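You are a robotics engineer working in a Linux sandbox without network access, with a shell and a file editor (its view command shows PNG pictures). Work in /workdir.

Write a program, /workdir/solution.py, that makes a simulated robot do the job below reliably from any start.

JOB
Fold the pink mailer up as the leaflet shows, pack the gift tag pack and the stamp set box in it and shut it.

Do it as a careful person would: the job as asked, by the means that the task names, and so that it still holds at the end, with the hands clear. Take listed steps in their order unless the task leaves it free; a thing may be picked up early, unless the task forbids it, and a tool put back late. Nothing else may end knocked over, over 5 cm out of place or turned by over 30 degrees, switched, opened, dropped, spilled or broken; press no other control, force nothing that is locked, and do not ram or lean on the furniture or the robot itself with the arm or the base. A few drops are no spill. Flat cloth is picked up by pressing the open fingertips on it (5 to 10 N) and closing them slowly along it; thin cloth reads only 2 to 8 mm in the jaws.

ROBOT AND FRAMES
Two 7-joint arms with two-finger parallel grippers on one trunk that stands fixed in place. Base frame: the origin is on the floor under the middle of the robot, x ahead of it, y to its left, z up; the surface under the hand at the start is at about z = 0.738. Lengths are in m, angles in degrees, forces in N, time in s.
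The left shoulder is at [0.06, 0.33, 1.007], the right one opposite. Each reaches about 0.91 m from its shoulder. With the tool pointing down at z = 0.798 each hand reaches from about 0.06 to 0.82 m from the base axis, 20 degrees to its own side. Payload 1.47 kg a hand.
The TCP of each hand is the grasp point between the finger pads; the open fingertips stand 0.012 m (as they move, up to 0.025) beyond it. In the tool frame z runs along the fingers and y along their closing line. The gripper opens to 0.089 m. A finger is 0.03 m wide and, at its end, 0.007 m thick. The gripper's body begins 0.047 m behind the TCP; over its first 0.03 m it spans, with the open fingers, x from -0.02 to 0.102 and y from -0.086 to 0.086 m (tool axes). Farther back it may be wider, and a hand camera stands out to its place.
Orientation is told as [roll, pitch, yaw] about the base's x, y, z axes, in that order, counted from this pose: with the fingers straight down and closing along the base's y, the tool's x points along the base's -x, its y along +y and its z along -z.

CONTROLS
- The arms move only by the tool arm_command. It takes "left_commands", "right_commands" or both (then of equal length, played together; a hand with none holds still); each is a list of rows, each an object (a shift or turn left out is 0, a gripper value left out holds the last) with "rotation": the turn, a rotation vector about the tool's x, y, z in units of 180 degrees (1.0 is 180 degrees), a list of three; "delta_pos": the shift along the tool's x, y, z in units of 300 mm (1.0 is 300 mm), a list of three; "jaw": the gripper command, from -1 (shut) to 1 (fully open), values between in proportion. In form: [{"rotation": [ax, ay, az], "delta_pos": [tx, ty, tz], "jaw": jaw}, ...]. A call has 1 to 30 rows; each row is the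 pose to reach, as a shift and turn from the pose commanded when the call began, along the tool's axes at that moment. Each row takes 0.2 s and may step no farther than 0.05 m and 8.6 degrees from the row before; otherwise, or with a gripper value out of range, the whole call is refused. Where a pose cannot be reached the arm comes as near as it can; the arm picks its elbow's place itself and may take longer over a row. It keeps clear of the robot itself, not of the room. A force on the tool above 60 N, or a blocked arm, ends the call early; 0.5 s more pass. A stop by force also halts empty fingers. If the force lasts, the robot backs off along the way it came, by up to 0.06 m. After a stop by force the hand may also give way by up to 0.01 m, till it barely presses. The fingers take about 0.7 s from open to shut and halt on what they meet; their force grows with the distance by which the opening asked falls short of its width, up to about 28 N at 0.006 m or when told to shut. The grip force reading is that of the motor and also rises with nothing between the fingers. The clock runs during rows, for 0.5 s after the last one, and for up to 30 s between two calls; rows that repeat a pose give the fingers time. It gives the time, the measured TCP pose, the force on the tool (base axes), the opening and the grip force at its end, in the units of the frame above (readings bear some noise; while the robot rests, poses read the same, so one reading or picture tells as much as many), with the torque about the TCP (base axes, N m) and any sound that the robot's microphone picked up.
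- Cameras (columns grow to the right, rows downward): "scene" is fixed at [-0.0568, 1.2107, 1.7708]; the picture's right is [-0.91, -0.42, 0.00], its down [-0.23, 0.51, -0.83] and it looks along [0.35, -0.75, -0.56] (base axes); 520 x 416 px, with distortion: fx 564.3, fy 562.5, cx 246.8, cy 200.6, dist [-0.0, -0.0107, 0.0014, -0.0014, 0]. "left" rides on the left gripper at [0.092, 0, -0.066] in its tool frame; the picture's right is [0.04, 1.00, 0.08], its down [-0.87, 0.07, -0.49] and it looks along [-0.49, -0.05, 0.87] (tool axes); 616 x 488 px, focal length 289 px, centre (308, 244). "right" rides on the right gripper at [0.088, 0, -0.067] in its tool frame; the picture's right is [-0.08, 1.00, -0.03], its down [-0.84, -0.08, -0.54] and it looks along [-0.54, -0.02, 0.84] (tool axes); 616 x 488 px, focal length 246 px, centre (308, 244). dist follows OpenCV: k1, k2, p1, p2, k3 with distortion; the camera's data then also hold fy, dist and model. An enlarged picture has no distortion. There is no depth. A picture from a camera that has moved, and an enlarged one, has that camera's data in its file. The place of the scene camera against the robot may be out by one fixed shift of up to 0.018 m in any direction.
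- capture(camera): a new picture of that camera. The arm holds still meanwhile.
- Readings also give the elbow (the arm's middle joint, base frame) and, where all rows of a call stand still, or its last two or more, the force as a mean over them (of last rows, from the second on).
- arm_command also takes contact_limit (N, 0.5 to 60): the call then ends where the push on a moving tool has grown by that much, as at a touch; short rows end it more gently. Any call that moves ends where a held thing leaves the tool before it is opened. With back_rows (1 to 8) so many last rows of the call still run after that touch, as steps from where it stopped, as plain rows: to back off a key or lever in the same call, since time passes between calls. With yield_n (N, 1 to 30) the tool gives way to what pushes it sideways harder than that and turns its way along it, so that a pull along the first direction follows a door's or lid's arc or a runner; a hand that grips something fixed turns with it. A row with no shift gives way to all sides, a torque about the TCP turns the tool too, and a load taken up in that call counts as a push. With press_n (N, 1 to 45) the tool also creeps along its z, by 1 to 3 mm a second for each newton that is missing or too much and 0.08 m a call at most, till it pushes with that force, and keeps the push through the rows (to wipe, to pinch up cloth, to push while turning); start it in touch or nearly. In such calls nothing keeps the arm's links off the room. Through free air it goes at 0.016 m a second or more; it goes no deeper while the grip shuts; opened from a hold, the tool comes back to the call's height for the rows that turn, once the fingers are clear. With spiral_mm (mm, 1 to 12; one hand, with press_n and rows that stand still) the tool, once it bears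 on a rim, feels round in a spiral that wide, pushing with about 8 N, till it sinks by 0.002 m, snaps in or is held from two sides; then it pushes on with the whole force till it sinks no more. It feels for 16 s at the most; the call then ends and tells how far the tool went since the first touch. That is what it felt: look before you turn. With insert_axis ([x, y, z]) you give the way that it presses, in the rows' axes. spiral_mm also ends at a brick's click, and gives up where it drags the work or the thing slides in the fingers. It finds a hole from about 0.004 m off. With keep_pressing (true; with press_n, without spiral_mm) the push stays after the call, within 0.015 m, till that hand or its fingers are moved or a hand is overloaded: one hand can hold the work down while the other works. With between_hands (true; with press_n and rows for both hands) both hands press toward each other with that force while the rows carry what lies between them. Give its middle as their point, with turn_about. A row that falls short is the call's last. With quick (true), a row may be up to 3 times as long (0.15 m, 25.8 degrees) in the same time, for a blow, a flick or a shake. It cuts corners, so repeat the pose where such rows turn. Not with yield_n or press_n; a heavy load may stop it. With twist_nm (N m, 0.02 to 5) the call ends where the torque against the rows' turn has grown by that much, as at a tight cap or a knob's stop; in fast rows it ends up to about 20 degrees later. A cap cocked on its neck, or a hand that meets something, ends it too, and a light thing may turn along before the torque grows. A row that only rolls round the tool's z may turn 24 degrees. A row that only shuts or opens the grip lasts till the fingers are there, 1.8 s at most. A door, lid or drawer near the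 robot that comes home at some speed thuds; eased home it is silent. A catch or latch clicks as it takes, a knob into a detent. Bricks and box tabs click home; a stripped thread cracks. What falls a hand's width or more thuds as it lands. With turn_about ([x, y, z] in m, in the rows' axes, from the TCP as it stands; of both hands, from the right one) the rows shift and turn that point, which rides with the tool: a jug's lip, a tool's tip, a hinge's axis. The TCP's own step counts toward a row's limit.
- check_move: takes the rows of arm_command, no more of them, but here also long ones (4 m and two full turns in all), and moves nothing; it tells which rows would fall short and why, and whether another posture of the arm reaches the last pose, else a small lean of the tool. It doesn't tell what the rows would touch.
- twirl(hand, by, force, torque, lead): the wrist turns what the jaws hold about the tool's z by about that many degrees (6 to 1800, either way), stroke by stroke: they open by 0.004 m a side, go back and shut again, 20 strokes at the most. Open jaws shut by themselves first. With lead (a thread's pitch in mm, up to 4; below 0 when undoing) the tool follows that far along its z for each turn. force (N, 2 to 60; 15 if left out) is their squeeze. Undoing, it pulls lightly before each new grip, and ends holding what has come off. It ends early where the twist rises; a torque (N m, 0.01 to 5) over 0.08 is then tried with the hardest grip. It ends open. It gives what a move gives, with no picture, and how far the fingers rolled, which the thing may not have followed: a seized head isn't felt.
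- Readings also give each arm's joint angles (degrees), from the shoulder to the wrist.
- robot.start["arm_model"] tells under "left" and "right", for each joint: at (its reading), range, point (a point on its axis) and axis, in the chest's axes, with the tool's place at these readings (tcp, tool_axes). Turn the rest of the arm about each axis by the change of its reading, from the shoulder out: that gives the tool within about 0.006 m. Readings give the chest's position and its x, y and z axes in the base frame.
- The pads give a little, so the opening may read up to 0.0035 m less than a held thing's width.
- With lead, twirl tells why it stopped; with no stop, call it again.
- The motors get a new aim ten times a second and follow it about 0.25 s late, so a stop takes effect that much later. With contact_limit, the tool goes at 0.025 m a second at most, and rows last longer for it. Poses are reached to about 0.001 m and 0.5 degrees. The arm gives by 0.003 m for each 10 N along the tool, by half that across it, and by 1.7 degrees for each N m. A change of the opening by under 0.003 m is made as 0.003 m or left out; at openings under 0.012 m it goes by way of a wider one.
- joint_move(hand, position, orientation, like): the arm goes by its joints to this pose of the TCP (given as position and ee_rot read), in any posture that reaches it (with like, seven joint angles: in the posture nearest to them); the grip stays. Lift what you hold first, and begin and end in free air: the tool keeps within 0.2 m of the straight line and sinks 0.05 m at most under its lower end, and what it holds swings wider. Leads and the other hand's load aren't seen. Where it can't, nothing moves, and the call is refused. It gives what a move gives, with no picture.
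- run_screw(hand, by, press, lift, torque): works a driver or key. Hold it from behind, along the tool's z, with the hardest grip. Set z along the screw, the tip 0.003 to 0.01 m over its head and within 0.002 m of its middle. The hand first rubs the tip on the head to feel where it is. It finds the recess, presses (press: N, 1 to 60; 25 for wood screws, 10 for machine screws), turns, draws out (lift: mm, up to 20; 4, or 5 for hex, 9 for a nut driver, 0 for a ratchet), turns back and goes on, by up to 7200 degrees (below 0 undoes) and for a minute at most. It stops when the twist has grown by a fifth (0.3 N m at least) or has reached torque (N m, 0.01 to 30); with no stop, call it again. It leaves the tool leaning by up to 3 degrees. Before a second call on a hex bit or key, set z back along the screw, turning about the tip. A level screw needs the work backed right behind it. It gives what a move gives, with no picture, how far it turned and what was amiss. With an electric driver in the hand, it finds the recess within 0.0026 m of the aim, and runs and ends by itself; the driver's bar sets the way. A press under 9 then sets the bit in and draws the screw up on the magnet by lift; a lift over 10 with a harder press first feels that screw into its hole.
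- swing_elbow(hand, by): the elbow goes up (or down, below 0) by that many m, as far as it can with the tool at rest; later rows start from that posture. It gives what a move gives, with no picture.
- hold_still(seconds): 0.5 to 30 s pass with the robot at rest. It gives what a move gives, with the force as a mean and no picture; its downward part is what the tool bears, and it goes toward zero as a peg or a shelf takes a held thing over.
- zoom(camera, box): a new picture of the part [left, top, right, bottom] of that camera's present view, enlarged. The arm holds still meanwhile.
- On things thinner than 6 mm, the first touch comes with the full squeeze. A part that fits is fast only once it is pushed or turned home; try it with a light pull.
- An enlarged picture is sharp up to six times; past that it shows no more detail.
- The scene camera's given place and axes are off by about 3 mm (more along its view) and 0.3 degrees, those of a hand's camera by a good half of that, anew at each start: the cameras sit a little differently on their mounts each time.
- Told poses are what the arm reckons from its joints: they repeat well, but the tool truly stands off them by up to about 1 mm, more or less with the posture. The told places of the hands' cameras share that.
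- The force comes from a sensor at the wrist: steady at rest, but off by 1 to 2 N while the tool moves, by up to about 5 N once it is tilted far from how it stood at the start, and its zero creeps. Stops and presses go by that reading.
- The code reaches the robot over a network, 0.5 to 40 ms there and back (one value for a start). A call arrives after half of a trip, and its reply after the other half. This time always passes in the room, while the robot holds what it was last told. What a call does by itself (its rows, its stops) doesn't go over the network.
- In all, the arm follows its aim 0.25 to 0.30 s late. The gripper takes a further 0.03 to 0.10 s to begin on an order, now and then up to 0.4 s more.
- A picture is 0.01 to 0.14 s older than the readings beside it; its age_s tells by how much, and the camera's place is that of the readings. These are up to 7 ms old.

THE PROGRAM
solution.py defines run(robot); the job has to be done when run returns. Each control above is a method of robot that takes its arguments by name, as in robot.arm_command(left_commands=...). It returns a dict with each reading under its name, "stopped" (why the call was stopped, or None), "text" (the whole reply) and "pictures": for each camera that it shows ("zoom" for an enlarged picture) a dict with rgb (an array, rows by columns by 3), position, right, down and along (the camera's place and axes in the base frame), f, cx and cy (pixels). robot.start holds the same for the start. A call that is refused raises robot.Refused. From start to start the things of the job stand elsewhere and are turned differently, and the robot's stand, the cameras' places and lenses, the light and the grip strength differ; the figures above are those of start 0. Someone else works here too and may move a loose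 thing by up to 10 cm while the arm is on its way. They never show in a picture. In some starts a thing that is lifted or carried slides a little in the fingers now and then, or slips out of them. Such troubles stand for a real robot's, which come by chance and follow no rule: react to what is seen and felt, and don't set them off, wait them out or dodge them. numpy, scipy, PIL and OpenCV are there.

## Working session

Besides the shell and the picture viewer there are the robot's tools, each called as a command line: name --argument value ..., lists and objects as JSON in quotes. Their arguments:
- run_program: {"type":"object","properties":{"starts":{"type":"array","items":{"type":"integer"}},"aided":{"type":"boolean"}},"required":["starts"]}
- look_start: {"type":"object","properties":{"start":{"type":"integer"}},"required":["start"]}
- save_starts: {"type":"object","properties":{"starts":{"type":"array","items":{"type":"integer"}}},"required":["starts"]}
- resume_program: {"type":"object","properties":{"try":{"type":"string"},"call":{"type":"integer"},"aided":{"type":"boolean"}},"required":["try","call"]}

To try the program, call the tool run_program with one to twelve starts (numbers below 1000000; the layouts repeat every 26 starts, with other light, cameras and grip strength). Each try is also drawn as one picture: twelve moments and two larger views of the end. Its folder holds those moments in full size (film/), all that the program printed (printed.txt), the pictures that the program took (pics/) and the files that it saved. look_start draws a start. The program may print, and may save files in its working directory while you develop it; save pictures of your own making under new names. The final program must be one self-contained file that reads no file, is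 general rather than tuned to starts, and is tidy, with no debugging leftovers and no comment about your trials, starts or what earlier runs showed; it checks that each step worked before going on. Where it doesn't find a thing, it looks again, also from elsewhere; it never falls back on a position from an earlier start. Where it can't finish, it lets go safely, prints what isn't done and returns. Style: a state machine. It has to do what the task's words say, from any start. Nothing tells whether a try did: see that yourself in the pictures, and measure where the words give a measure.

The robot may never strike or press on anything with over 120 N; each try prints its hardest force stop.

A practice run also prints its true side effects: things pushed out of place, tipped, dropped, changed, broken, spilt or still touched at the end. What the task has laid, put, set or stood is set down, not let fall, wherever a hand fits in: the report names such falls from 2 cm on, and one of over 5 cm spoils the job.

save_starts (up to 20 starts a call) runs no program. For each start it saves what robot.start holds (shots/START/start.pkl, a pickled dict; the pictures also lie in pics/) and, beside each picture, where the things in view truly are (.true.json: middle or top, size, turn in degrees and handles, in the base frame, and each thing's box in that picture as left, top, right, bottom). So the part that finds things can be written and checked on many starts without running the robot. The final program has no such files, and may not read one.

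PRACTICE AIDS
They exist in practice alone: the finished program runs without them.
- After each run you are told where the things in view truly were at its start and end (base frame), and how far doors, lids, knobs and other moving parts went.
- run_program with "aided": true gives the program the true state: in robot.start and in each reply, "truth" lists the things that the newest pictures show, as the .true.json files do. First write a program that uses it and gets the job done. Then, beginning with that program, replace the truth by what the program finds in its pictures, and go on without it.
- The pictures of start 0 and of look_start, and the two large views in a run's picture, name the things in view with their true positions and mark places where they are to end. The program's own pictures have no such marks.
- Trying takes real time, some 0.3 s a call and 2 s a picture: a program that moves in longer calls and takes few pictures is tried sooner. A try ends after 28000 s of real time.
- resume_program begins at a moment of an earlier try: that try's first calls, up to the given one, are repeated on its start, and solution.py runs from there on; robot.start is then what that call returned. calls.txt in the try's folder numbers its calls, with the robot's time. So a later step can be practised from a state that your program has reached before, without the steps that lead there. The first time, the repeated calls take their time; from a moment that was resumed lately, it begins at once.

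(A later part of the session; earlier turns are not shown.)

run_program --starts '[136,137,138,139]'

```text
start 136: the program ran to its end; ended at 443 s after 320 calls; force stops 0; side effects: none; picture: runs/092_start136/film.png
truly, at the start (base frame, m): pink mailer middle [0.48, 0.185, 0.739], turned -28.0 degrees; gift tag pack middle [0.38, 0.506, 0.746], turned 77.0 degrees; pink mailer inside top [0.482, 0.188, 0.741], turned -28.0 degrees; stamp set box middle [0.528, -0.074, 0.746], turned -127.0 degrees; pink mailer left lid wing middle [0.472, 0.379, 0.739], turned to 0.0 degrees (shut 90.0, open 0.0); pink mailer right front ear middle [0.537, 0.06, 0.739], turned to -0.0 degrees (shut 90.0, open 0.0); pink mailer front wall middle [0.44, 0.11, 0.739], turned to 0.0 degrees (shut 90.0, open 0.0); pink mailer tuck flap middle [0.596, 0.402, 0.739], turned to -0.0 degrees (shut 90.0, open 0.0); pink mailer left back ear middle [0.424, 0.309, 0.739], turned to 0.0 degrees (shut 90.0, open 0.0); pink mailer lid middle [0.559, 0.332, 0.739], turned to -0.0 degrees (shut 90.0, open 0.0); pink mailer right outer wall middle [0.585, 0.128, 0.739], turned to -0.0 degrees (shut 90.0, open 0.0); pink mailer back wall middle [0.52, 0.259, 0.739], turned to -0.0 degrees (shut 90.0, open 0.0); pink mailer right wall top middle [0.615, 0.113, 0.739], turned to 0.0 degrees (shut 90.0, open 0.0); pink mailer left front ear middle [0.345, 0.163, 0.739], turned to -0.0 degrees (shut 90.0, open 0.0); pink mailer right inner wall middle [0.644, 0.097, 0.739], turned to 0.0 degrees (shut 90.0, open 0.0); pink mailer left wall top middle [0.345, 0.257, 0.739], turned to 0.0 degrees (shut 90.0, open 0.0)
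truly, at the end (base frame, m): pink mailer left wall top middle [0.486, 0.134, 0.8], turned to 87.5 degrees (shut 90.0, open 0.0); pink mailer right wall top middle [0.439, 0.298, 0.8], turned to 90.1 degrees (shut 90.0, open 0.0); pink mailer left lid wing middle [0.482, 0.143, 0.775], turned to 93.7 degrees (shut 90.0, open 0.0); pink mailer left outer wall middle [0.487, 0.131, 0.77], turned to 89.6 degrees (shut 90.0, open 0.0); pink mailer right lid wing middle [0.441, 0.289, 0.775], turned to 92.3 degrees (shut 90.0, open 0.0); pink mailer left inner wall middle [0.485, 0.137, 0.77], turned to 91.8 degrees (shut 90.0, open 0.0); pink mailer right outer wall middle [0.439, 0.301, 0.77], turned to 89.5 degrees (shut 90.0, open 0.0); pink mailer right inner wall middle [0.44, 0.294, 0.77], turned to 89.2 degrees (shut 90.0, open 0.0); pink mailer lid middle [0.462, 0.216, 0.798], turned to 91.3 degrees (shut 90.0, open 0.0); pink mailer front wall middle [0.515, 0.231, 0.769], turned to 89.2 degrees (shut 90.0, open 0.0); pink mailer back wall middle [0.411, 0.201, 0.77], turned to 91.2 degrees (shut 90.0, open 0.0); mailer leaflet middle [0.815, 0.357, 0.87], turned -81.0 degrees
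truly, parts that move: pink mailer left lid wing turns from 90 (shut) to 0 (open) degrees: 0 at the start, 0 to 163.7 on the way, 93.7 at the end; pink mailer right front ear turns from 90 (shut) to 0 (open) degrees: -0 at the start, -25.7 to 150 on the way, 89.5 at the end; pink mailer front wall turns from 90 (shut) to 0 (open) degrees: 0 at the start, 0 to 145.7 on the way, 89.2 at the end; pink mailer tuck flap turns from 90 (shut) to 0 (open) degrees: -0 at the start, -0 to 121.7 on the way, 88.3 at the end; pink mailer left back ear turns from 90 (shut) to 0 (open) degrees: 0 at the start, -29.8 to 147.5 on the way, 89.5 at the end; pink mailer lid turns from 90 (shut) to 0 (open) degrees: -0 at the start, -2 to 91.3 on the way, 91.3 at the end; pink mailer right outer wall turns from 90 (shut) to 0 (open) degrees: -0 at the start, -0 to 90.4 on the way, 89.5 at the end; pink mailer back wall turns from 90 (shut) to 0 (open) degrees: -0 at the start, -0 to 148.9 on the way, 91.2 at the end
While packing the items: a finger met something beside the gift tag pack
The mailer is folded, packed and shut.

start 137: the program ran to its end; ended at 434 s after 301 calls; force stops 0; side effects: none; picture: runs/092_start137/film.png
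truly, at the start (base frame, m): pink mailer middle [0.512, 0.016, 0.751], turned -84.0 degrees; gift tag pack middle [0.59, 0.325, 0.758], turned 155.0 degrees; pink mailer inside top [0.516, 0.016, 0.752], turned -84.0 degrees; stamp set box middle [0.516, -0.27, 0.757], turned 103.0 degrees; pink mailer left inner wall middle [0.493, 0.201, 0.751], turned to 0.0 degrees (shut 90.0, open 0.0); pink mailer left wall top middle [0.497, 0.168, 0.751], turned to 0.0 degrees (shut 90.0, open 0.0); pink mailer right front ear middle [0.441, -0.101, 0.751], turned to -0.0 degrees (shut 90.0, open 0.0); pink mailer left outer wall middle [0.5, 0.134, 0.751], turned to -0.0 degrees (shut 90.0, open 0.0); pink mailer left front ear middle [0.418, 0.115, 0.751], turned to -0.0 degrees (shut 90.0, open 0.0); pink mailer right wall top middle [0.528, -0.136, 0.751], turned to 0.0 degrees (shut 90.0, open 0.0); pink mailer right inner wall middle [0.531, -0.169, 0.751], turned to 0.0 degrees (shut 90.0, open 0.0); pink mailer right outer wall middle [0.524, -0.103, 0.751], turned to -0.0 degrees (shut 90.0, open 0.0); pink mailer left back ear middle [0.584, 0.132, 0.751], turned to 0.0 degrees (shut 90.0, open 0.0); pink mailer front wall middle [0.428, 0.007, 0.751], turned to 0.0 degrees (shut 90.0, open 0.0); pink mailer right back ear middle [0.606, -0.084, 0.751], turned to 0.0 degrees (shut 90.0, open 0.0); pink mailer back wall middle [0.596, 0.024, 0.751], turned to -0.0 degrees (shut 90.0, open 0.0)
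truly, at the end (base frame, m): pink mailer left wall top middle [0.512, -0.069, 0.812], turned to 90.3 degrees (shut 90.0, open 0.0); pink mailer right wall top middle [0.507, 0.102, 0.812], turned to 88.4 degrees (shut 90.0, open 0.0); pink mailer left lid wing middle [0.51, -0.059, 0.787], turned to 92.9 degrees (shut 90.0, open 0.0); pink mailer left outer wall middle [0.512, -0.072, 0.782], turned to 89.5 degrees (shut 90.0, open 0.0); pink mailer right lid wing middle [0.506, 0.092, 0.787], turned to 93.5 degrees (shut 90.0, open 0.0); pink mailer right outer wall middle [0.507, 0.105, 0.782], turned to 89.5 degrees (shut 90.0, open 0.0); pink mailer left inner wall middle [0.511, -0.065, 0.782], turned to 89.0 degrees (shut 90.0, open 0.0); pink mailer right inner wall middle [0.507, 0.098, 0.782], turned to 90.9 degrees (shut 90.0, open 0.0); pink mailer lid middle [0.509, 0.017, 0.809], turned to 91.4 degrees (shut 90.0, open 0.0); pink mailer front wall middle [0.563, 0.018, 0.781], turned to 89.2 degrees (shut 90.0, open 0.0); pink mailer back wall middle [0.456, 0.015, 0.781], turned to 91.2 degrees (shut 90.0, open 0.0); mailer leaflet middle [0.916, 0.092, 0.882], turned -90.0 degrees; pen pot middle [0.54, 0.571, 0.801], turned 28.0 degrees; water mister middle [0.789, 0.485, 0.862], turned 87.0 degrees
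truly, parts that move: pink mailer left inner wall turns from 90 (shut) to 0 (open) degrees: 0 at the start, 0 to 106.2 on the way, 89 at the end; pink mailer left wall top turns from 90 (shut) to 0 (open) degrees: 0 at the start, 0 to 99.2 on the way, 90.3 at the end; pink mailer right front ear turns from 90 (shut) to 0 (open) degrees: -0 at the start, -31.6 to 152.6 on the way, 89.5 at the end; pink mailer left outer wall turns from 90 (shut) to 0 (open) degrees: -0 at the start, -0 to 90.4 on the way, 89.5 at the end; pink mailer left front ear turns from 90 (shut) to 0 (open) degrees: -0 at the start, -31.6 to 151.6 on the way, 89.5 at the end; pink mailer right wall top turns from 90 (shut) to 0 (open) degrees: 0 at the start, -0.4 to 95.2 on the way, 88.4 at the end; pink mailer right inner wall turns from 90 (shut) to 0 (open) degrees: 0 at the start, 0 to 106.4 on the way, 90.9 at the end; pink mailer right outer wall turns from 90 (shut) to 0 (open) degrees: -0 at the start, -0 to 90.4 on the way, 89.5 at the end
The mailer is folded, packed and shut.

start 138: the program ran to its end; ended at 481 s after 336 calls; force stops 0; side effects: none; picture: runs/092_start138/film.png
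truly, at the start (base frame, m): pink mailer middle [0.6, 0.195, 0.736], turned 168.0 degrees; gift tag pack middle [0.516, 0.436, 0.743], turned -143.0 degrees; pink mailer inside top [0.599, 0.192, 0.738], turned 168.0 degrees; stamp set box middle [0.684, -0.16, 0.743], turned 4.0 degrees; pink mailer tuck flap middle [0.55, -0.046, 0.736], turned to -0.0 degrees (shut 90.0, open 0.0); pink mailer right lid wing middle [0.468, 0.051, 0.736], turned to 0.0 degrees (shut 90.0, open 0.0); pink mailer lid middle [0.566, 0.031, 0.736], turned to -0.0 degrees (shut 90.0, open 0.0); pink mailer right front ear middle [0.51, 0.299, 0.736], turned to -0.0 degrees (shut 90.0, open 0.0); pink mailer right inner wall middle [0.417, 0.233, 0.736], turned to 0.0 degrees (shut 90.0, open 0.0); pink mailer left lid wing middle [0.663, 0.011, 0.736], turned to 0.0 degrees (shut 90.0, open 0.0); pink mailer right wall top middle [0.45, 0.226, 0.736], turned to 0.0 degrees (shut 90.0, open 0.0); pink mailer right outer wall middle [0.483, 0.219, 0.736], turned to -0.0 degrees (shut 90.0, open 0.0); pink mailer back wall middle [0.583, 0.113, 0.736], turned to -0.0 degrees (shut 90.0, open 0.0); pink mailer right back ear middle [0.476, 0.136, 0.736], turned to 0.0 degrees (shut 90.0, open 0.0); pink mailer left back ear middle [0.689, 0.092, 0.736], turned to 0.0 degrees (shut 90.0, open 0.0); pink mailer front wall middle [0.616, 0.278, 0.736], turned to 0.0 degrees (shut 90.0, open 0.0)
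truly, at the end (base frame, m): pink mailer left wall top middle [0.503, 0.048, 0.797], turned to 90.5 degrees (shut 90.0, open 0.0); pink mailer right wall top middle [0.476, 0.216, 0.797], turned to 92.7 degrees (shut 90.0, open 0.0); pink mailer left lid wing middle [0.5, 0.057, 0.772], turned to 93.8 degrees (shut 90.0, open 0.0); pink mailer left outer wall middle [0.504, 0.045, 0.767], turned to 89.5 degrees (shut 90.0, open 0.0); pink mailer right lid wing middle [0.476, 0.207, 0.772], turned to 91.5 degrees (shut 90.0, open 0.0); pink mailer right outer wall middle [0.475, 0.219, 0.767], turned to 89.6 degrees (shut 90.0, open 0.0); pink mailer left inner wall middle [0.502, 0.052, 0.767], turned to 88.8 degrees (shut 90.0, open 0.0); pink mailer right inner wall middle [0.477, 0.212, 0.767], turned to 86.7 degrees (shut 90.0, open 0.0); pink mailer lid middle [0.489, 0.132, 0.795], turned to 91.5 degrees (shut 90.0, open 0.0); pink mailer front wall middle [0.543, 0.141, 0.766], turned to 89.4 degrees (shut 90.0, open 0.0); pink mailer back wall middle [0.437, 0.124, 0.767], turned to 91.1 degrees (shut 90.0, open 0.0); pen pot middle [0.758, -0.33, 0.787], turned -117.0 degrees
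truly, parts that move: pink mailer tuck flap turns from 90 (shut) to 0 (open) degrees: -0 at the start, -0 to 120.3 on the way, 88.1 at the end; pink mailer right lid wing turns from 90 (shut) to 0 (open) degrees: 0 at the start, 0 to 161.5 on the way, 91.5 at the end; pink mailer lid turns from 90 (shut) to 0 (open) degrees: -0 at the start, -1.5 to 91.5 on the way, 91.5 at the end; pink mailer right front ear turns from 90 (shut) to 0 (open) degrees: -0 at the start, -27.9 to 152.7 on the way, 89.5 at the end; pink mailer right inner wall turns from 90 (shut) to 0 (open) degrees: 0 at the start, 0 to 107.5 on the way, 86.7 at the end; pink mailer left lid wing turns from 90 (shut) to 0 (open) degrees: 0 at the start, 0 to 164 on the way, 93.8 at the end; pink mailer right wall top turns from 90 (shut) to 0 (open) degrees: 0 at the start, 0 to 95.6 on the way, 92.7 at the end; pink mailer right outer wall turns from 90 (shut) to 0 (open) degrees: -0 at the start, -0 to 90.4 on the way, 89.6 at the end
While packing the items: stopped in row 14 (left hand): the held thing left the tool; the commanded pose is now the measured one
The mailer is folded, packed and shut.

start 139: the program ran to its end; ended at 486 s after 345 calls; force stops 0; side effects: none; picture: runs/092_start139/film.png
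truly, at the start (base frame, m): pink mailer middle [0.491, 0.041, 0.749], turned -118.0 degrees; gift tag pack middle [0.519, 0.318, 0.756], turned -125.0 degrees; pink mailer inside top [0.495, 0.039, 0.75], turned -118.0 degrees; stamp set box middle [0.607, -0.276, 0.755], turned -50.0 degrees; pink mailer left front ear middle [0.47, 0.176, 0.749], turned to -0.0 degrees (shut 90.0, open 0.0); pink mailer front wall middle [0.417, 0.081, 0.749], turned to 0.0 degrees (shut 90.0, open 0.0); pink mailer left outer wall middle [0.548, 0.146, 0.749], turned to -0.0 degrees (shut 90.0, open 0.0); pink mailer right wall top middle [0.419, -0.094, 0.749], turned to 0.0 degrees (shut 90.0, open 0.0); pink mailer right inner wall middle [0.403, -0.123, 0.749], turned to 0.0 degrees (shut 90.0, open 0.0); pink mailer left wall top middle [0.564, 0.176, 0.749], turned to 0.0 degrees (shut 90.0, open 0.0); pink mailer right outer wall middle [0.435, -0.064, 0.749], turned to -0.0 degrees (shut 90.0, open 0.0); pink mailer right back ear middle [0.513, -0.094, 0.749], turned to 0.0 degrees (shut 90.0, open 0.0); pink mailer left inner wall middle [0.579, 0.205, 0.749], turned to 0.0 degrees (shut 90.0, open 0.0); pink mailer right front ear middle [0.367, -0.015, 0.749], turned to -0.0 degrees (shut 90.0, open 0.0); pink mailer right lid wing middle [0.592, -0.126, 0.749], turned to 0.0 degrees (shut 90.0, open 0.0); pink mailer left back ear middle [0.616, 0.097, 0.749], turned to 0.0 degrees (shut 90.0, open 0.0)
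truly, at the end (base frame, m): pink mailer right wall top middle [0.502, 0.104, 0.81], turned to 87.9 degrees (shut 90.0, open 0.0); pink mailer left wall top middle [0.523, -0.065, 0.81], turned to 89.3 degrees (shut 90.0, open 0.0); pink mailer right lid wing middle [0.502, 0.095, 0.785], turned to 92.5 degrees (shut 90.0, open 0.0); pink mailer left lid wing middle [0.521, -0.056, 0.785], turned to 93.0 degrees (shut 90.0, open 0.0); pink mailer right outer wall middle [0.501, 0.107, 0.78], turned to 89.5 degrees (shut 90.0, open 0.0); pink mailer left outer wall middle [0.524, -0.068, 0.78], turned to 89.5 degrees (shut 90.0, open 0.0); pink mailer right inner wall middle [0.502, 0.1, 0.78], turned to 91.4 degrees (shut 90.0, open 0.0); pink mailer left inner wall middle [0.523, -0.061, 0.78], turned to 90.1 degrees (shut 90.0, open 0.0); pink mailer lid middle [0.512, 0.019, 0.807], turned to 91.3 degrees (shut 90.0, open 0.0); pink mailer front wall middle [0.567, 0.026, 0.779], turned to 89.2 degrees (shut 90.0, open 0.0); pink mailer back wall middle [0.46, 0.013, 0.779], turned to 91.2 degrees (shut 90.0, open 0.0); water mister middle [0.762, -0.429, 0.86], turned 155.0 degrees
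truly, parts that move: pink mailer left front ear turns from 90 (shut) to 0 (open) degrees: -0 at the start, -46.5 to 154.8 on the way, 89.5 at the end; pink mailer front wall turns from 90 (shut) to 0 (open) degrees: 0 at the start, 0 to 151.5 on the way, 89.2 at the end; pink mailer left outer wall turns from 90 (shut) to 0 (open) degrees: -0 at the start, -0 to 90.4 on the way, 89.5 at the end; pink mailer right wall top turns from 90 (shut) to 0 (open) degrees: 0 at the start, 0 to 97.6 on the way, 87.9 at the end; pink mailer right inner wall turns from 90 (shut) to 0 (open) degrees: 0 at the start, 0 to 106.7 on the way, 91.4 at the end; pink mailer left wall top turns from 90 (shut) to 0 (open) degrees: 0 at the start, -0.4 to 99.3 on the way, 89.3 at the end; pink mailer right outer wall turns from 90 (shut) to 0 (open) degrees: -0 at the start, -0 to 90.4 on the way, 89.5 at the end; pink mailer right back ear turns from 90 (shut) to 0 (open) degrees: 0 at the start, -33 to 147.9 on the way, 89.5 at the end
While packing the items: the gift tag pack is not between the fingers
While packing the items: stopped in row 7 (right hand): the held thing left the tool; the commanded pose is now the measured one
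The mailer is folded, packed and shut.
```

run_program --starts '[140,141,142,143,144]'

```text
start 140: the program ran to its end; ended at 323 s after 221 calls; force stops 0; side effects: none; picture: runs/093_start140/film.png
truly, at the start (base frame, m): pink mailer middle [0.684, 0.129, 0.742], turned 67.0 degrees; gift tag pack middle [0.649, -0.167, 0.748], turned 44.0 degrees; pink mailer inside top [0.68, 0.13, 0.743], turned 67.0 degrees; stamp set box middle [0.543, 0.376, 0.749], turned -17.0 degrees; pink mailer left inner wall middle [0.612, -0.043, 0.742], turned to 0.0 degrees (shut 90.0, open 0.0); pink mailer tuck flap middle [0.457, 0.224, 0.742], turned to -0.0 degrees (shut 90.0, open 0.0); pink mailer left wall top middle [0.625, -0.012, 0.742], turned to 0.0 degrees (shut 90.0, open 0.0); pink mailer left back ear middle [0.565, 0.06, 0.742], turned to 0.0 degrees (shut 90.0, open 0.0); pink mailer left lid wing middle [0.491, 0.102, 0.742], turned to 0.0 degrees (shut 90.0, open 0.0); pink mailer lid middle [0.53, 0.193, 0.742], turned to -0.0 degrees (shut 90.0, open 0.0); pink mailer left outer wall middle [0.638, 0.019, 0.742], turned to -0.0 degrees (shut 90.0, open 0.0); glue bottle middle [0.584, -0.387, 0.828], turned -172.0 degrees; pink mailer right lid wing middle [0.568, 0.285, 0.742], turned to 0.0 degrees (shut 90.0, open 0.0); pink mailer left front ear middle [0.719, -0.004, 0.742], turned to -0.0 degrees (shut 90.0, open 0.0); pink mailer back wall middle [0.606, 0.161, 0.742], turned to -0.0 degrees (shut 90.0, open 0.0); pink mailer right back ear middle [0.65, 0.261, 0.742], turned to 0.0 degrees (shut 90.0, open 0.0)
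truly, at the end (base frame, m): pink mailer middle [0.706, 0.102, 0.742], turned 60.0 degrees; gift tag pack middle [0.664, -0.224, 0.748], turned 43.0 degrees; pink mailer inside top [0.703, 0.104, 0.743], turned 60.0 degrees; stamp set box middle [0.536, 0.425, 0.749], turned -17.0 degrees; pink mailer tuck flap middle [0.66, 0.128, 0.934], turned to 1.0 degrees (shut 90.0, open 0.0); pink mailer lid middle [0.659, 0.129, 0.855], turned to 1.5 degrees (shut 90.0, open 0.0); pink mailer left lid wing middle [0.609, 0.043, 0.856], turned to 0.0 degrees (shut 90.0, open 0.0); pink mailer right lid wing middle [0.709, 0.215, 0.856], turned to 1.4 degrees (shut 90.0, open 0.0); pink mailer back wall middle [0.659, 0.129, 0.772], turned to 89.0 degrees (shut 90.0, open 0.0); pink mailer left back ear middle [0.6, 0.038, 0.771], turned to -14.1 degrees (shut 90.0, open 0.0); pink mailer right back ear middle [0.708, 0.225, 0.771], turned to -14.1 degrees (shut 90.0, open 0.0); pink mailer front wall middle [0.755, 0.073, 0.772], turned to 85.8 degrees (shut 90.0, open 0.0); pink mailer left outer wall middle [0.646, -0.001, 0.742], turned to 0.0 degrees (shut 90.0, open 0.0); pink mailer left inner wall middle [0.613, -0.059, 0.742], turned to 0.2 degrees (shut 90.0, open 0.0); pink mailer left front ear middle [0.705, -0.023, 0.77], turned to -12.8 degrees (shut 90.0, open 0.0); pink mailer left wall top middle [0.629, -0.031, 0.742], turned to -0.2 degrees (shut 90.0, open 0.0)
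truly, parts that move: pink mailer left inner wall turns from 90 (shut) to 0 (open) degrees: 0 at the start, 0 to 0.5 on the way, 0.2 at the end; pink mailer tuck flap turns from 90 (shut) to 0 (open) degrees: -0 at the start, -0 to 4.3 on the way, 1 at the end; pink mailer left wall top turns from 90 (shut) to 0 (open) degrees: 0 at the start, -0.4 to 0.5 on the way, -0.2 at the end; pink mailer left back ear turns from 90 (shut) to 0 (open) degrees: 0 at the start, -32.2 to 0.1 on the way, -14.1 at the end; pink mailer left lid wing turns from 90 (shut) to 0 (open) degrees: 0 at the start, 0 to 0 on the way, 0 at the end; pink mailer lid turns from 90 (shut) to 0 (open) degrees: -0 at the start, -0 to 13.1 on the way, 1.5 at the end; pink mailer left outer wall turns from 90 (shut) to 0 (open) degrees: -0 at the start, -0 to 0.9 on the way, 0 at the end; pink mailer right lid wing turns from 90 (shut) to 0 (open) degrees: 0 at the start, 0 to 2.1 on the way, 1.4 at the end
While folding the ears in: the mailer has been moved
While folding the ears in: the left hand fell short of its place
While folding the ears in: the left hand fell short of its place
While folding the ears in: the left hand fell short of its place
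While folding the ears in: the left hand fell short of its place
While folding the ears in: the left hand fell short of its place
Not done: folding the ears in, rolling the side walls, packing the items, folding the tuck flap and the wings, shutting the lid

start 141: the program ran to its end; ended at 496 s after 349 calls; force stops 0; side effects: none; picture: runs/093_start141/film.png
truly, at the start (base frame, m): pink mailer middle [0.546, -0.198, 0.738], turned -44.0 degrees; gift tag pack middle [0.494, -0.499, 0.746], turned 72.0 degrees; pink mailer inside top [0.549, -0.196, 0.74], turned -44.0 degrees; stamp set box middle [0.61, 0.163, 0.745], turned -146.0 degrees; pink mailer front wall middle [0.488, -0.259, 0.738], turned to 0.0 degrees (shut 90.0, open 0.0); pink mailer left front ear middle [0.41, -0.183, 0.738], turned to -0.0 degrees (shut 90.0, open 0.0); pink mailer right front ear middle [0.567, -0.334, 0.738], turned to -0.0 degrees (shut 90.0, open 0.0); pink mailer left inner wall middle [0.412, -0.069, 0.738], turned to 0.0 degrees (shut 90.0, open 0.0); pink mailer left outer wall middle [0.461, -0.116, 0.738], turned to -0.0 degrees (shut 90.0, open 0.0); pink mailer right outer wall middle [0.632, -0.281, 0.738], turned to -0.0 degrees (shut 90.0, open 0.0); pink mailer left wall top middle [0.436, -0.092, 0.738], turned to 0.0 degrees (shut 90.0, open 0.0); plastic cup middle [0.333, -0.584, 0.787], turned 140.0 degrees; pink mailer right wall top middle [0.656, -0.305, 0.738], turned to 0.0 degrees (shut 90.0, open 0.0); pink mailer left back ear middle [0.526, -0.063, 0.738], turned to 0.0 degrees (shut 90.0, open 0.0); pink mailer right inner wall middle [0.68, -0.328, 0.738], turned to 0.0 degrees (shut 90.0, open 0.0);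 pink mailer back wall middle [0.605, -0.138, 0.738], turned to -0.0 degrees (shut 90.0, open 0.0)
truly, at the end (base frame, m): pink mailer right wall top middle [0.507, -0.059, 0.8], turned to 88.4 degrees (shut 90.0, open 0.0); pink mailer left wall top middle [0.469, -0.225, 0.799], turned to 92.4 degrees (shut 90.0, open 0.0); pink mailer right lid wing middle [0.504, -0.069, 0.775], turned to 95.2 degrees (shut 90.0, open 0.0); pink mailer right outer wall middle [0.508, -0.056, 0.769], turned to 89.5 degrees (shut 90.0, open 0.0); pink mailer left lid wing middle [0.471, -0.216, 0.775], turned to 92.3 degrees (shut 90.0, open 0.0); pink mailer left outer wall middle [0.469, -0.228, 0.769], turned to 89.6 degrees (shut 90.0, open 0.0); pink mailer right inner wall middle [0.507, -0.063, 0.77], turned to 91.0 degrees (shut 90.0, open 0.0); pink mailer left inner wall middle [0.47, -0.221, 0.769], turned to 86.9 degrees (shut 90.0, open 0.0); pink mailer lid middle [0.488, -0.142, 0.797], turned to 91.3 degrees (shut 90.0, open 0.0); pink mailer front wall middle [0.542, -0.154, 0.769], turned to 89.2 degrees (shut 90.0, open 0.0); pink mailer back wall middle [0.436, -0.13, 0.769], turned to 91.2 degrees (shut 90.0, open 0.0); plastic cup middle [0.333, -0.584, 0.787], turned 140.0 degrees; water mister middle [0.698, 0.339, 0.849], turned -132.0 degrees
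truly, parts that move: pink mailer front wall turns from 90 (shut) to 0 (open) degrees: 0 at the start, 0 to 150.7 on the way, 89.2 at the end; pink mailer left front ear turns from 90 (shut) to 0 (open) degrees: -0 at the start, -43.7 to 151.3 on the way, 89.5 at the end; pink mailer right front ear turns from 90 (shut) to 0 (open) degrees: -0 at the start, -43.7 to 153.1 on the way, 89.5 at the end; pink mailer left inner wall turns from 90 (shut) to 0 (open) degrees: 0 at the start, 0 to 107.3 on the way, 86.9 at the end; pink mailer left outer wall turns from 90 (shut) to 0 (open) degrees: -0 at the start, -0 to 90.4 on the way, 89.6 at the end; pink mailer right outer wall turns from 90 (shut) to 0 (open) degrees: -0 at the start, -0 to 90.4 on the way, 89.5 at the end; pink mailer left wall top turns from 90 (shut) to 0 (open) degrees: 0 at the start, 0 to 98.1 on the way, 92.4 at the end; pink mailer right wall top turns from 90 (shut) to 0 (open) degrees: 0 at the start, -0.4 to 99.3 on the way, 88.4 at the end
While packing the items: the stamp set box is not between the fingers
While packing the items: stopped in row 5 (left hand): the held thing left the tool; the commanded pose is now the measured one
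The mailer is folded, packed and shut.

start 142: the program ran to its end; ended at 446 s after 302 calls; force stops 0; side effects: none; picture: runs/093_start142/film.png
truly, at the start (base frame, m): pink mailer middle [0.54, -0.027, 0.743], turned -100.0 degrees; gift tag pack middle [0.655, 0.308, 0.751], turned -158.0 degrees; pink mailer inside top [0.544, -0.028, 0.745], turned -100.0 degrees; stamp set box middle [0.516, -0.34, 0.751], turned -18.0 degrees; pink mailer left front ear middle [0.477, 0.095, 0.743], turned to -0.0 degrees (shut 90.0, open 0.0); pink mailer right inner wall middle [0.506, -0.21, 0.743], turned to 0.0 degrees (shut 90.0, open 0.0); pink mailer right front ear middle [0.438, -0.119, 0.743], turned to -0.0 degrees (shut 90.0, open 0.0); pink mailer right wall top middle [0.512, -0.177, 0.743], turned to 0.0 degrees (shut 90.0, open 0.0); pink mailer left inner wall middle [0.573, 0.156, 0.743], turned to 0.0 degrees (shut 90.0, open 0.0); pink mailer left wall top middle [0.567, 0.123, 0.743], turned to 0.0 degrees (shut 90.0, open 0.0); pink mailer right outer wall middle [0.518, -0.144, 0.743], turned to -0.0 degrees (shut 90.0, open 0.0); pink mailer left outer wall middle [0.561, 0.09, 0.743], turned to -0.0 degrees (shut 90.0, open 0.0); pink mailer front wall middle [0.457, -0.012, 0.743], turned to 0.0 degrees (shut 90.0, open 0.0); pink mailer right back ear middle [0.602, -0.149, 0.743], turned to 0.0 degrees (shut 90.0, open 0.0); pink mailer left back ear middle [0.641, 0.065, 0.743], turned to 0.0 degrees (shut 90.0, open 0.0); pink mailer back wall middle [0.623, -0.042, 0.743], turned to -0.0 degrees (shut 90.0, open 0.0)
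truly, at the end (base frame, m): pink mailer right wall top middle [0.523, 0.06, 0.804], turned to 89.6 degrees (shut 90.0, open 0.0); pink mailer left wall top middle [0.498, -0.109, 0.804], turned to 88.8 degrees (shut 90.0, open 0.0); pink mailer right lid wing middle [0.521, 0.05, 0.78], turned to 95.3 degrees (shut 90.0, open 0.0); pink mailer right outer wall middle [0.524, 0.063, 0.774], turned to 89.5 degrees (shut 90.0, open 0.0); pink mailer left lid wing middle [0.498, -0.099, 0.78], turned to 93.0 degrees (shut 90.0, open 0.0); pink mailer left outer wall middle [0.497, -0.112, 0.774], turned to 89.5 degrees (shut 90.0, open 0.0); pink mailer right inner wall middle [0.523, 0.056, 0.774], turned to 89.8 degrees (shut 90.0, open 0.0); pink mailer left inner wall middle [0.498, -0.105, 0.774], turned to 90.5 degrees (shut 90.0, open 0.0); pink mailer lid middle [0.51, -0.024, 0.802], turned to 91.3 degrees (shut 90.0, open 0.0); pink mailer front wall middle [0.564, -0.033, 0.773], turned to 89.2 degrees (shut 90.0, open 0.0); pink mailer back wall middle [0.458, -0.016, 0.774], turned to 91.2 degrees (shut 90.0, open 0.0); plastic cup middle [0.473, -0.523, 0.792], turned -56.0 degrees; glue bottle middle [0.595, 0.501, 0.829], turned 92.0 degrees
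truly, parts that move: pink mailer left front ear turns from 90 (shut) to 0 (open) degrees: -0 at the start, -28.2 to 153.8 on the way, 89.5 at the end; pink mailer right inner wall turns from 90 (shut) to 0 (open) degrees: 0 at the start, 0 to 107.3 on the way, 89.8 at the end; pink mailer right front ear turns from 90 (shut) to 0 (open) degrees: -0 at the start, -28.2 to 150.7 on the way, 89.5 at the end; pink mailer right wall top turns from 90 (shut) to 0 (open) degrees: 0 at the start, -0.4 to 99.3 on the way, 89.6 at the end; pink mailer left inner wall turns from 90 (shut) to 0 (open) degrees: 0 at the start, 0 to 106.4 on the way, 90.5 at the end; pink mailer left wall top turns from 90 (shut) to 0 (open) degrees: 0 at the start, 0 to 95.5 on the way, 88.8 at the end; pink mailer right outer wall turns from 90 (shut) to 0 (open) degrees: -0 at the start, -0 to 90.4 on the way, 89.5 at the end; pink mailer left outer wall turns from 90 (shut) to 0 (open) degrees: -0 at the start, -0 to 90.4 on the way, 89.5 at the end
The mailer is folded, packed and shut.

start 143: the program ran to its end; ended at 426 s after 283 calls; force stops 0; side effects: none; picture: runs/093_start143/film.png
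truly, at the start (base frame, m): pink mailer middle [0.565, -0.077, 0.733], turned -82.0 degrees; gift tag pack middle [0.64, 0.216, 0.739], turned -145.0 degrees; pink mailer inside top [0.569, -0.077, 0.734], turned -82.0 degrees; stamp set box middle [0.526, -0.403, 0.74], turned -167.0 degrees; pink mailer right front ear middle [0.498, -0.196, 0.733], turned to -0.0 degrees (shut 90.0, open 0.0); pink mailer front wall middle [0.482, -0.088, 0.733], turned to 0.0 degrees (shut 90.0, open 0.0); pink mailer right outer wall middle [0.581, -0.195, 0.733], turned to -0.0 degrees (shut 90.0, open 0.0); pink mailer right wall top middle [0.586, -0.229, 0.733], turned to 0.0 degrees (shut 90.0, open 0.0); pink mailer right inner wall middle [0.59, -0.262, 0.733], turned to 0.0 degrees (shut 90.0, open 0.0); pink mailer left front ear middle [0.468, 0.019, 0.733], turned to -0.0 degrees (shut 90.0, open 0.0); pink mailer right back ear middle [0.662, -0.174, 0.733], turned to 0.0 degrees (shut 90.0, open 0.0); pink mailer back wall middle [0.649, -0.066, 0.733], turned to -0.0 degrees (shut 90.0, open 0.0); pink mailer left outer wall middle [0.549, 0.041, 0.733], turned to -0.0 degrees (shut 90.0, open 0.0)
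truly, at the end (base frame, m): pink mailer left wall top middle [0.517, -0.146, 0.794], turned to 90.4 degrees (shut 90.0, open 0.0); pink mailer right wall top middle [0.543, 0.022, 0.794], turned to 91.9 degrees (shut 90.0, open 0.0); pink mailer left lid wing middle [0.518, -0.137, 0.769], turned to 93.0 degrees (shut 90.0, open 0.0); pink mailer right lid wing middle [0.541, 0.013, 0.769], turned to 94.0 degrees (shut 90.0, open 0.0); pink mailer left outer wall middle [0.517, -0.149, 0.763], turned to 89.5 degrees (shut 90.0, open 0.0); pink mailer right outer wall middle [0.544, 0.026, 0.763], turned to 89.6 degrees (shut 90.0, open 0.0); pink mailer left inner wall middle [0.518, -0.142, 0.764], turned to 89.0 degrees (shut 90.0, open 0.0); pink mailer right inner wall middle [0.543, 0.019, 0.763], turned to 87.4 degrees (shut 90.0, open 0.0); pink mailer lid middle [0.53, -0.062, 0.791], turned to 91.3 degrees (shut 90.0, open 0.0); pink mailer front wall middle [0.584, -0.07, 0.763], turned to 89.2 degrees (shut 90.0, open 0.0); pink mailer back wall middle [0.478, -0.054, 0.763], turned to 91.2 degrees (shut 90.0, open 0.0)
truly, parts that move: pink mailer right front ear turns from 90 (shut) to 0 (open) degrees: -0 at the start, -33.3 to 151.7 on the way, 89.5 at the end; pink mailer front wall turns from 90 (shut) to 0 (open) degrees: 0 at the start, 0 to 148.3 on the way, 89.2 at the end; pink mailer right outer wall turns from 90 (shut) to 0 (open) degrees: -0 at the start, -0 to 90.4 on the way, 89.6 at the end; pink mailer right wall top turns from 90 (shut) to 0 (open) degrees: 0 at the start, -0.4 to 98.9 on the way, 91.9 at the end; pink mailer right inner wall turns from 90 (shut) to 0 (open) degrees: 0 at the start, 0 to 107.2 on the way, 87.4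 at the end; pink mailer left front ear turns from 90 (shut) to 0 (open) degrees: -0 at the start, -33.3 to 151.2 on the way, 89.5 at the end; pink mailer right back ear turns from 90 (shut) to 0 (open) degrees: 0 at the start, -34 to 146.8 on the way, 89.5 at the end; pink mailer back wall turns from 90 (shut) to 0 (open) degrees: -0 at the start, -0 to 149.8 on the way, 91.2 at the end
The mailer is folded, packed and shut.

start 144: the program ran to its end; ended at 452 s after 298 calls; force stops 0; side effects: none; picture: runs/093_start144/film.png
truly, at the start (base frame, m): pink mailer middle [0.605, 0.183, 0.743], turned -138.0 degrees; gift tag pack middle [0.537, 0.512, 0.75], turned 53.0 degrees; pink mailer inside top [0.608, 0.18, 0.745], turned -138.0 degrees; stamp set box middle [0.606, -0.103, 0.75], turned 178.0 degrees; pink mailer right inner wall middle [0.467, 0.059, 0.743], turned to 0.0 degrees (shut 90.0, open 0.0); pink mailer right wall top middle [0.492, 0.081, 0.743], turned to 0.0 degrees (shut 90.0, open 0.0); pink mailer front wall middle [0.549, 0.246, 0.743], turned to 0.0 degrees (shut 90.0, open 0.0); pink mailer right back ear middle [0.58, 0.049, 0.743], turned to 0.0 degrees (shut 90.0, open 0.0); pink mailer right outer wall middle [0.517, 0.104, 0.743], turned to -0.0 degrees (shut 90.0, open 0.0); pink mailer right lid wing middle [0.643, -0.008, 0.743], turned to 0.0 degrees (shut 90.0, open 0.0); pink mailer left front ear middle [0.631, 0.318, 0.743], turned to -0.0 degrees (shut 90.0, open 0.0); pink mailer right front ear middle [0.469, 0.173, 0.743], turned to -0.0 degrees (shut 90.0, open 0.0); pink mailer left outer wall middle [0.694, 0.263, 0.743], turned to -0.0 degrees (shut 90.0, open 0.0); pink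 mailer back wall middle [0.662, 0.12, 0.743], turned to -0.0 degrees (shut 90.0, open 0.0); pink mailer lid middle [0.717, 0.059, 0.743], turned to -0.0 degrees (shut 90.0, open 0.0); pink mailer left wall top middle [0.719, 0.285, 0.743], turned to 0.0 degrees (shut 90.0, open 0.0)
truly, at the end (base frame, m): pink mailer left wall top middle [0.521, 0.048, 0.804], turned to 89.8 degrees (shut 90.0, open 0.0); pink mailer right wall top middle [0.497, 0.216, 0.804], turned to 92.6 degrees (shut 90.0, open 0.0); pink mailer left lid wing middle [0.519, 0.057, 0.78], turned to 93.0 degrees (shut 90.0, open 0.0); pink mailer left outer wall middle [0.522, 0.044, 0.774], turned to 89.5 degrees (shut 90.0, open 0.0); pink mailer right lid wing middle [0.497, 0.207, 0.78], turned to 93.0 degrees (shut 90.0, open 0.0); pink mailer right outer wall middle [0.497, 0.22, 0.774], turned to 89.6 degrees (shut 90.0, open 0.0); pink mailer left inner wall middle [0.521, 0.051, 0.774], turned to 89.5 degrees (shut 90.0, open 0.0); pink mailer right inner wall middle [0.498, 0.213, 0.774], turned to 86.8 degrees (shut 90.0, open 0.0); pink mailer lid middle [0.509, 0.132, 0.802], turned to 91.3 degrees (shut 90.0, open 0.0); pink mailer front wall middle [0.563, 0.14, 0.773], turned to 89.2 degrees (shut 90.0, open 0.0); pink mailer back wall middle [0.456, 0.124, 0.774], turned to 91.2 degrees (shut 90.0, open 0.0)
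truly, parts that move: pink mailer right inner wall turns from 90 (shut) to 0 (open) degrees: 0 at the start, 0 to 105.8 on the way, 86.8 at the end; pink mailer right wall top turns from 90 (shut) to 0 (open) degrees: 0 at the start, 0 to 98.5 on the way, 92.6 at the end; pink mailer front wall turns from 90 (shut) to 0 (open) degrees: 0 at the start, 0 to 151.5 on the way, 89.2 at the end; pink mailer right back ear turns from 90 (shut) to 0 (open) degrees: 0 at the start, -36.2 to 147.9 on the way, 89.5 at the end; pink mailer right outer wall turns from 90 (shut) to 0 (open) degrees: -0 at the start, -0 to 90.4 on the way, 89.6 at the end; pink mailer right lid wing turns from 90 (shut) to 0 (open) degrees: 0 at the start, 0 to 163.2 on the way, 93 at the end; pink mailer left front ear turns from 90 (shut) to 0 (open) degrees: -0 at the start, -46.6 to 150.5 on the way, 89.5 at the end; pink mailer right front ear turns from 90 (shut) to 0 (open) degrees: -0 at the start, -46.6 to 154.4 on the way, 89.5 at the end
The mailer is folded, packed and shut.
```

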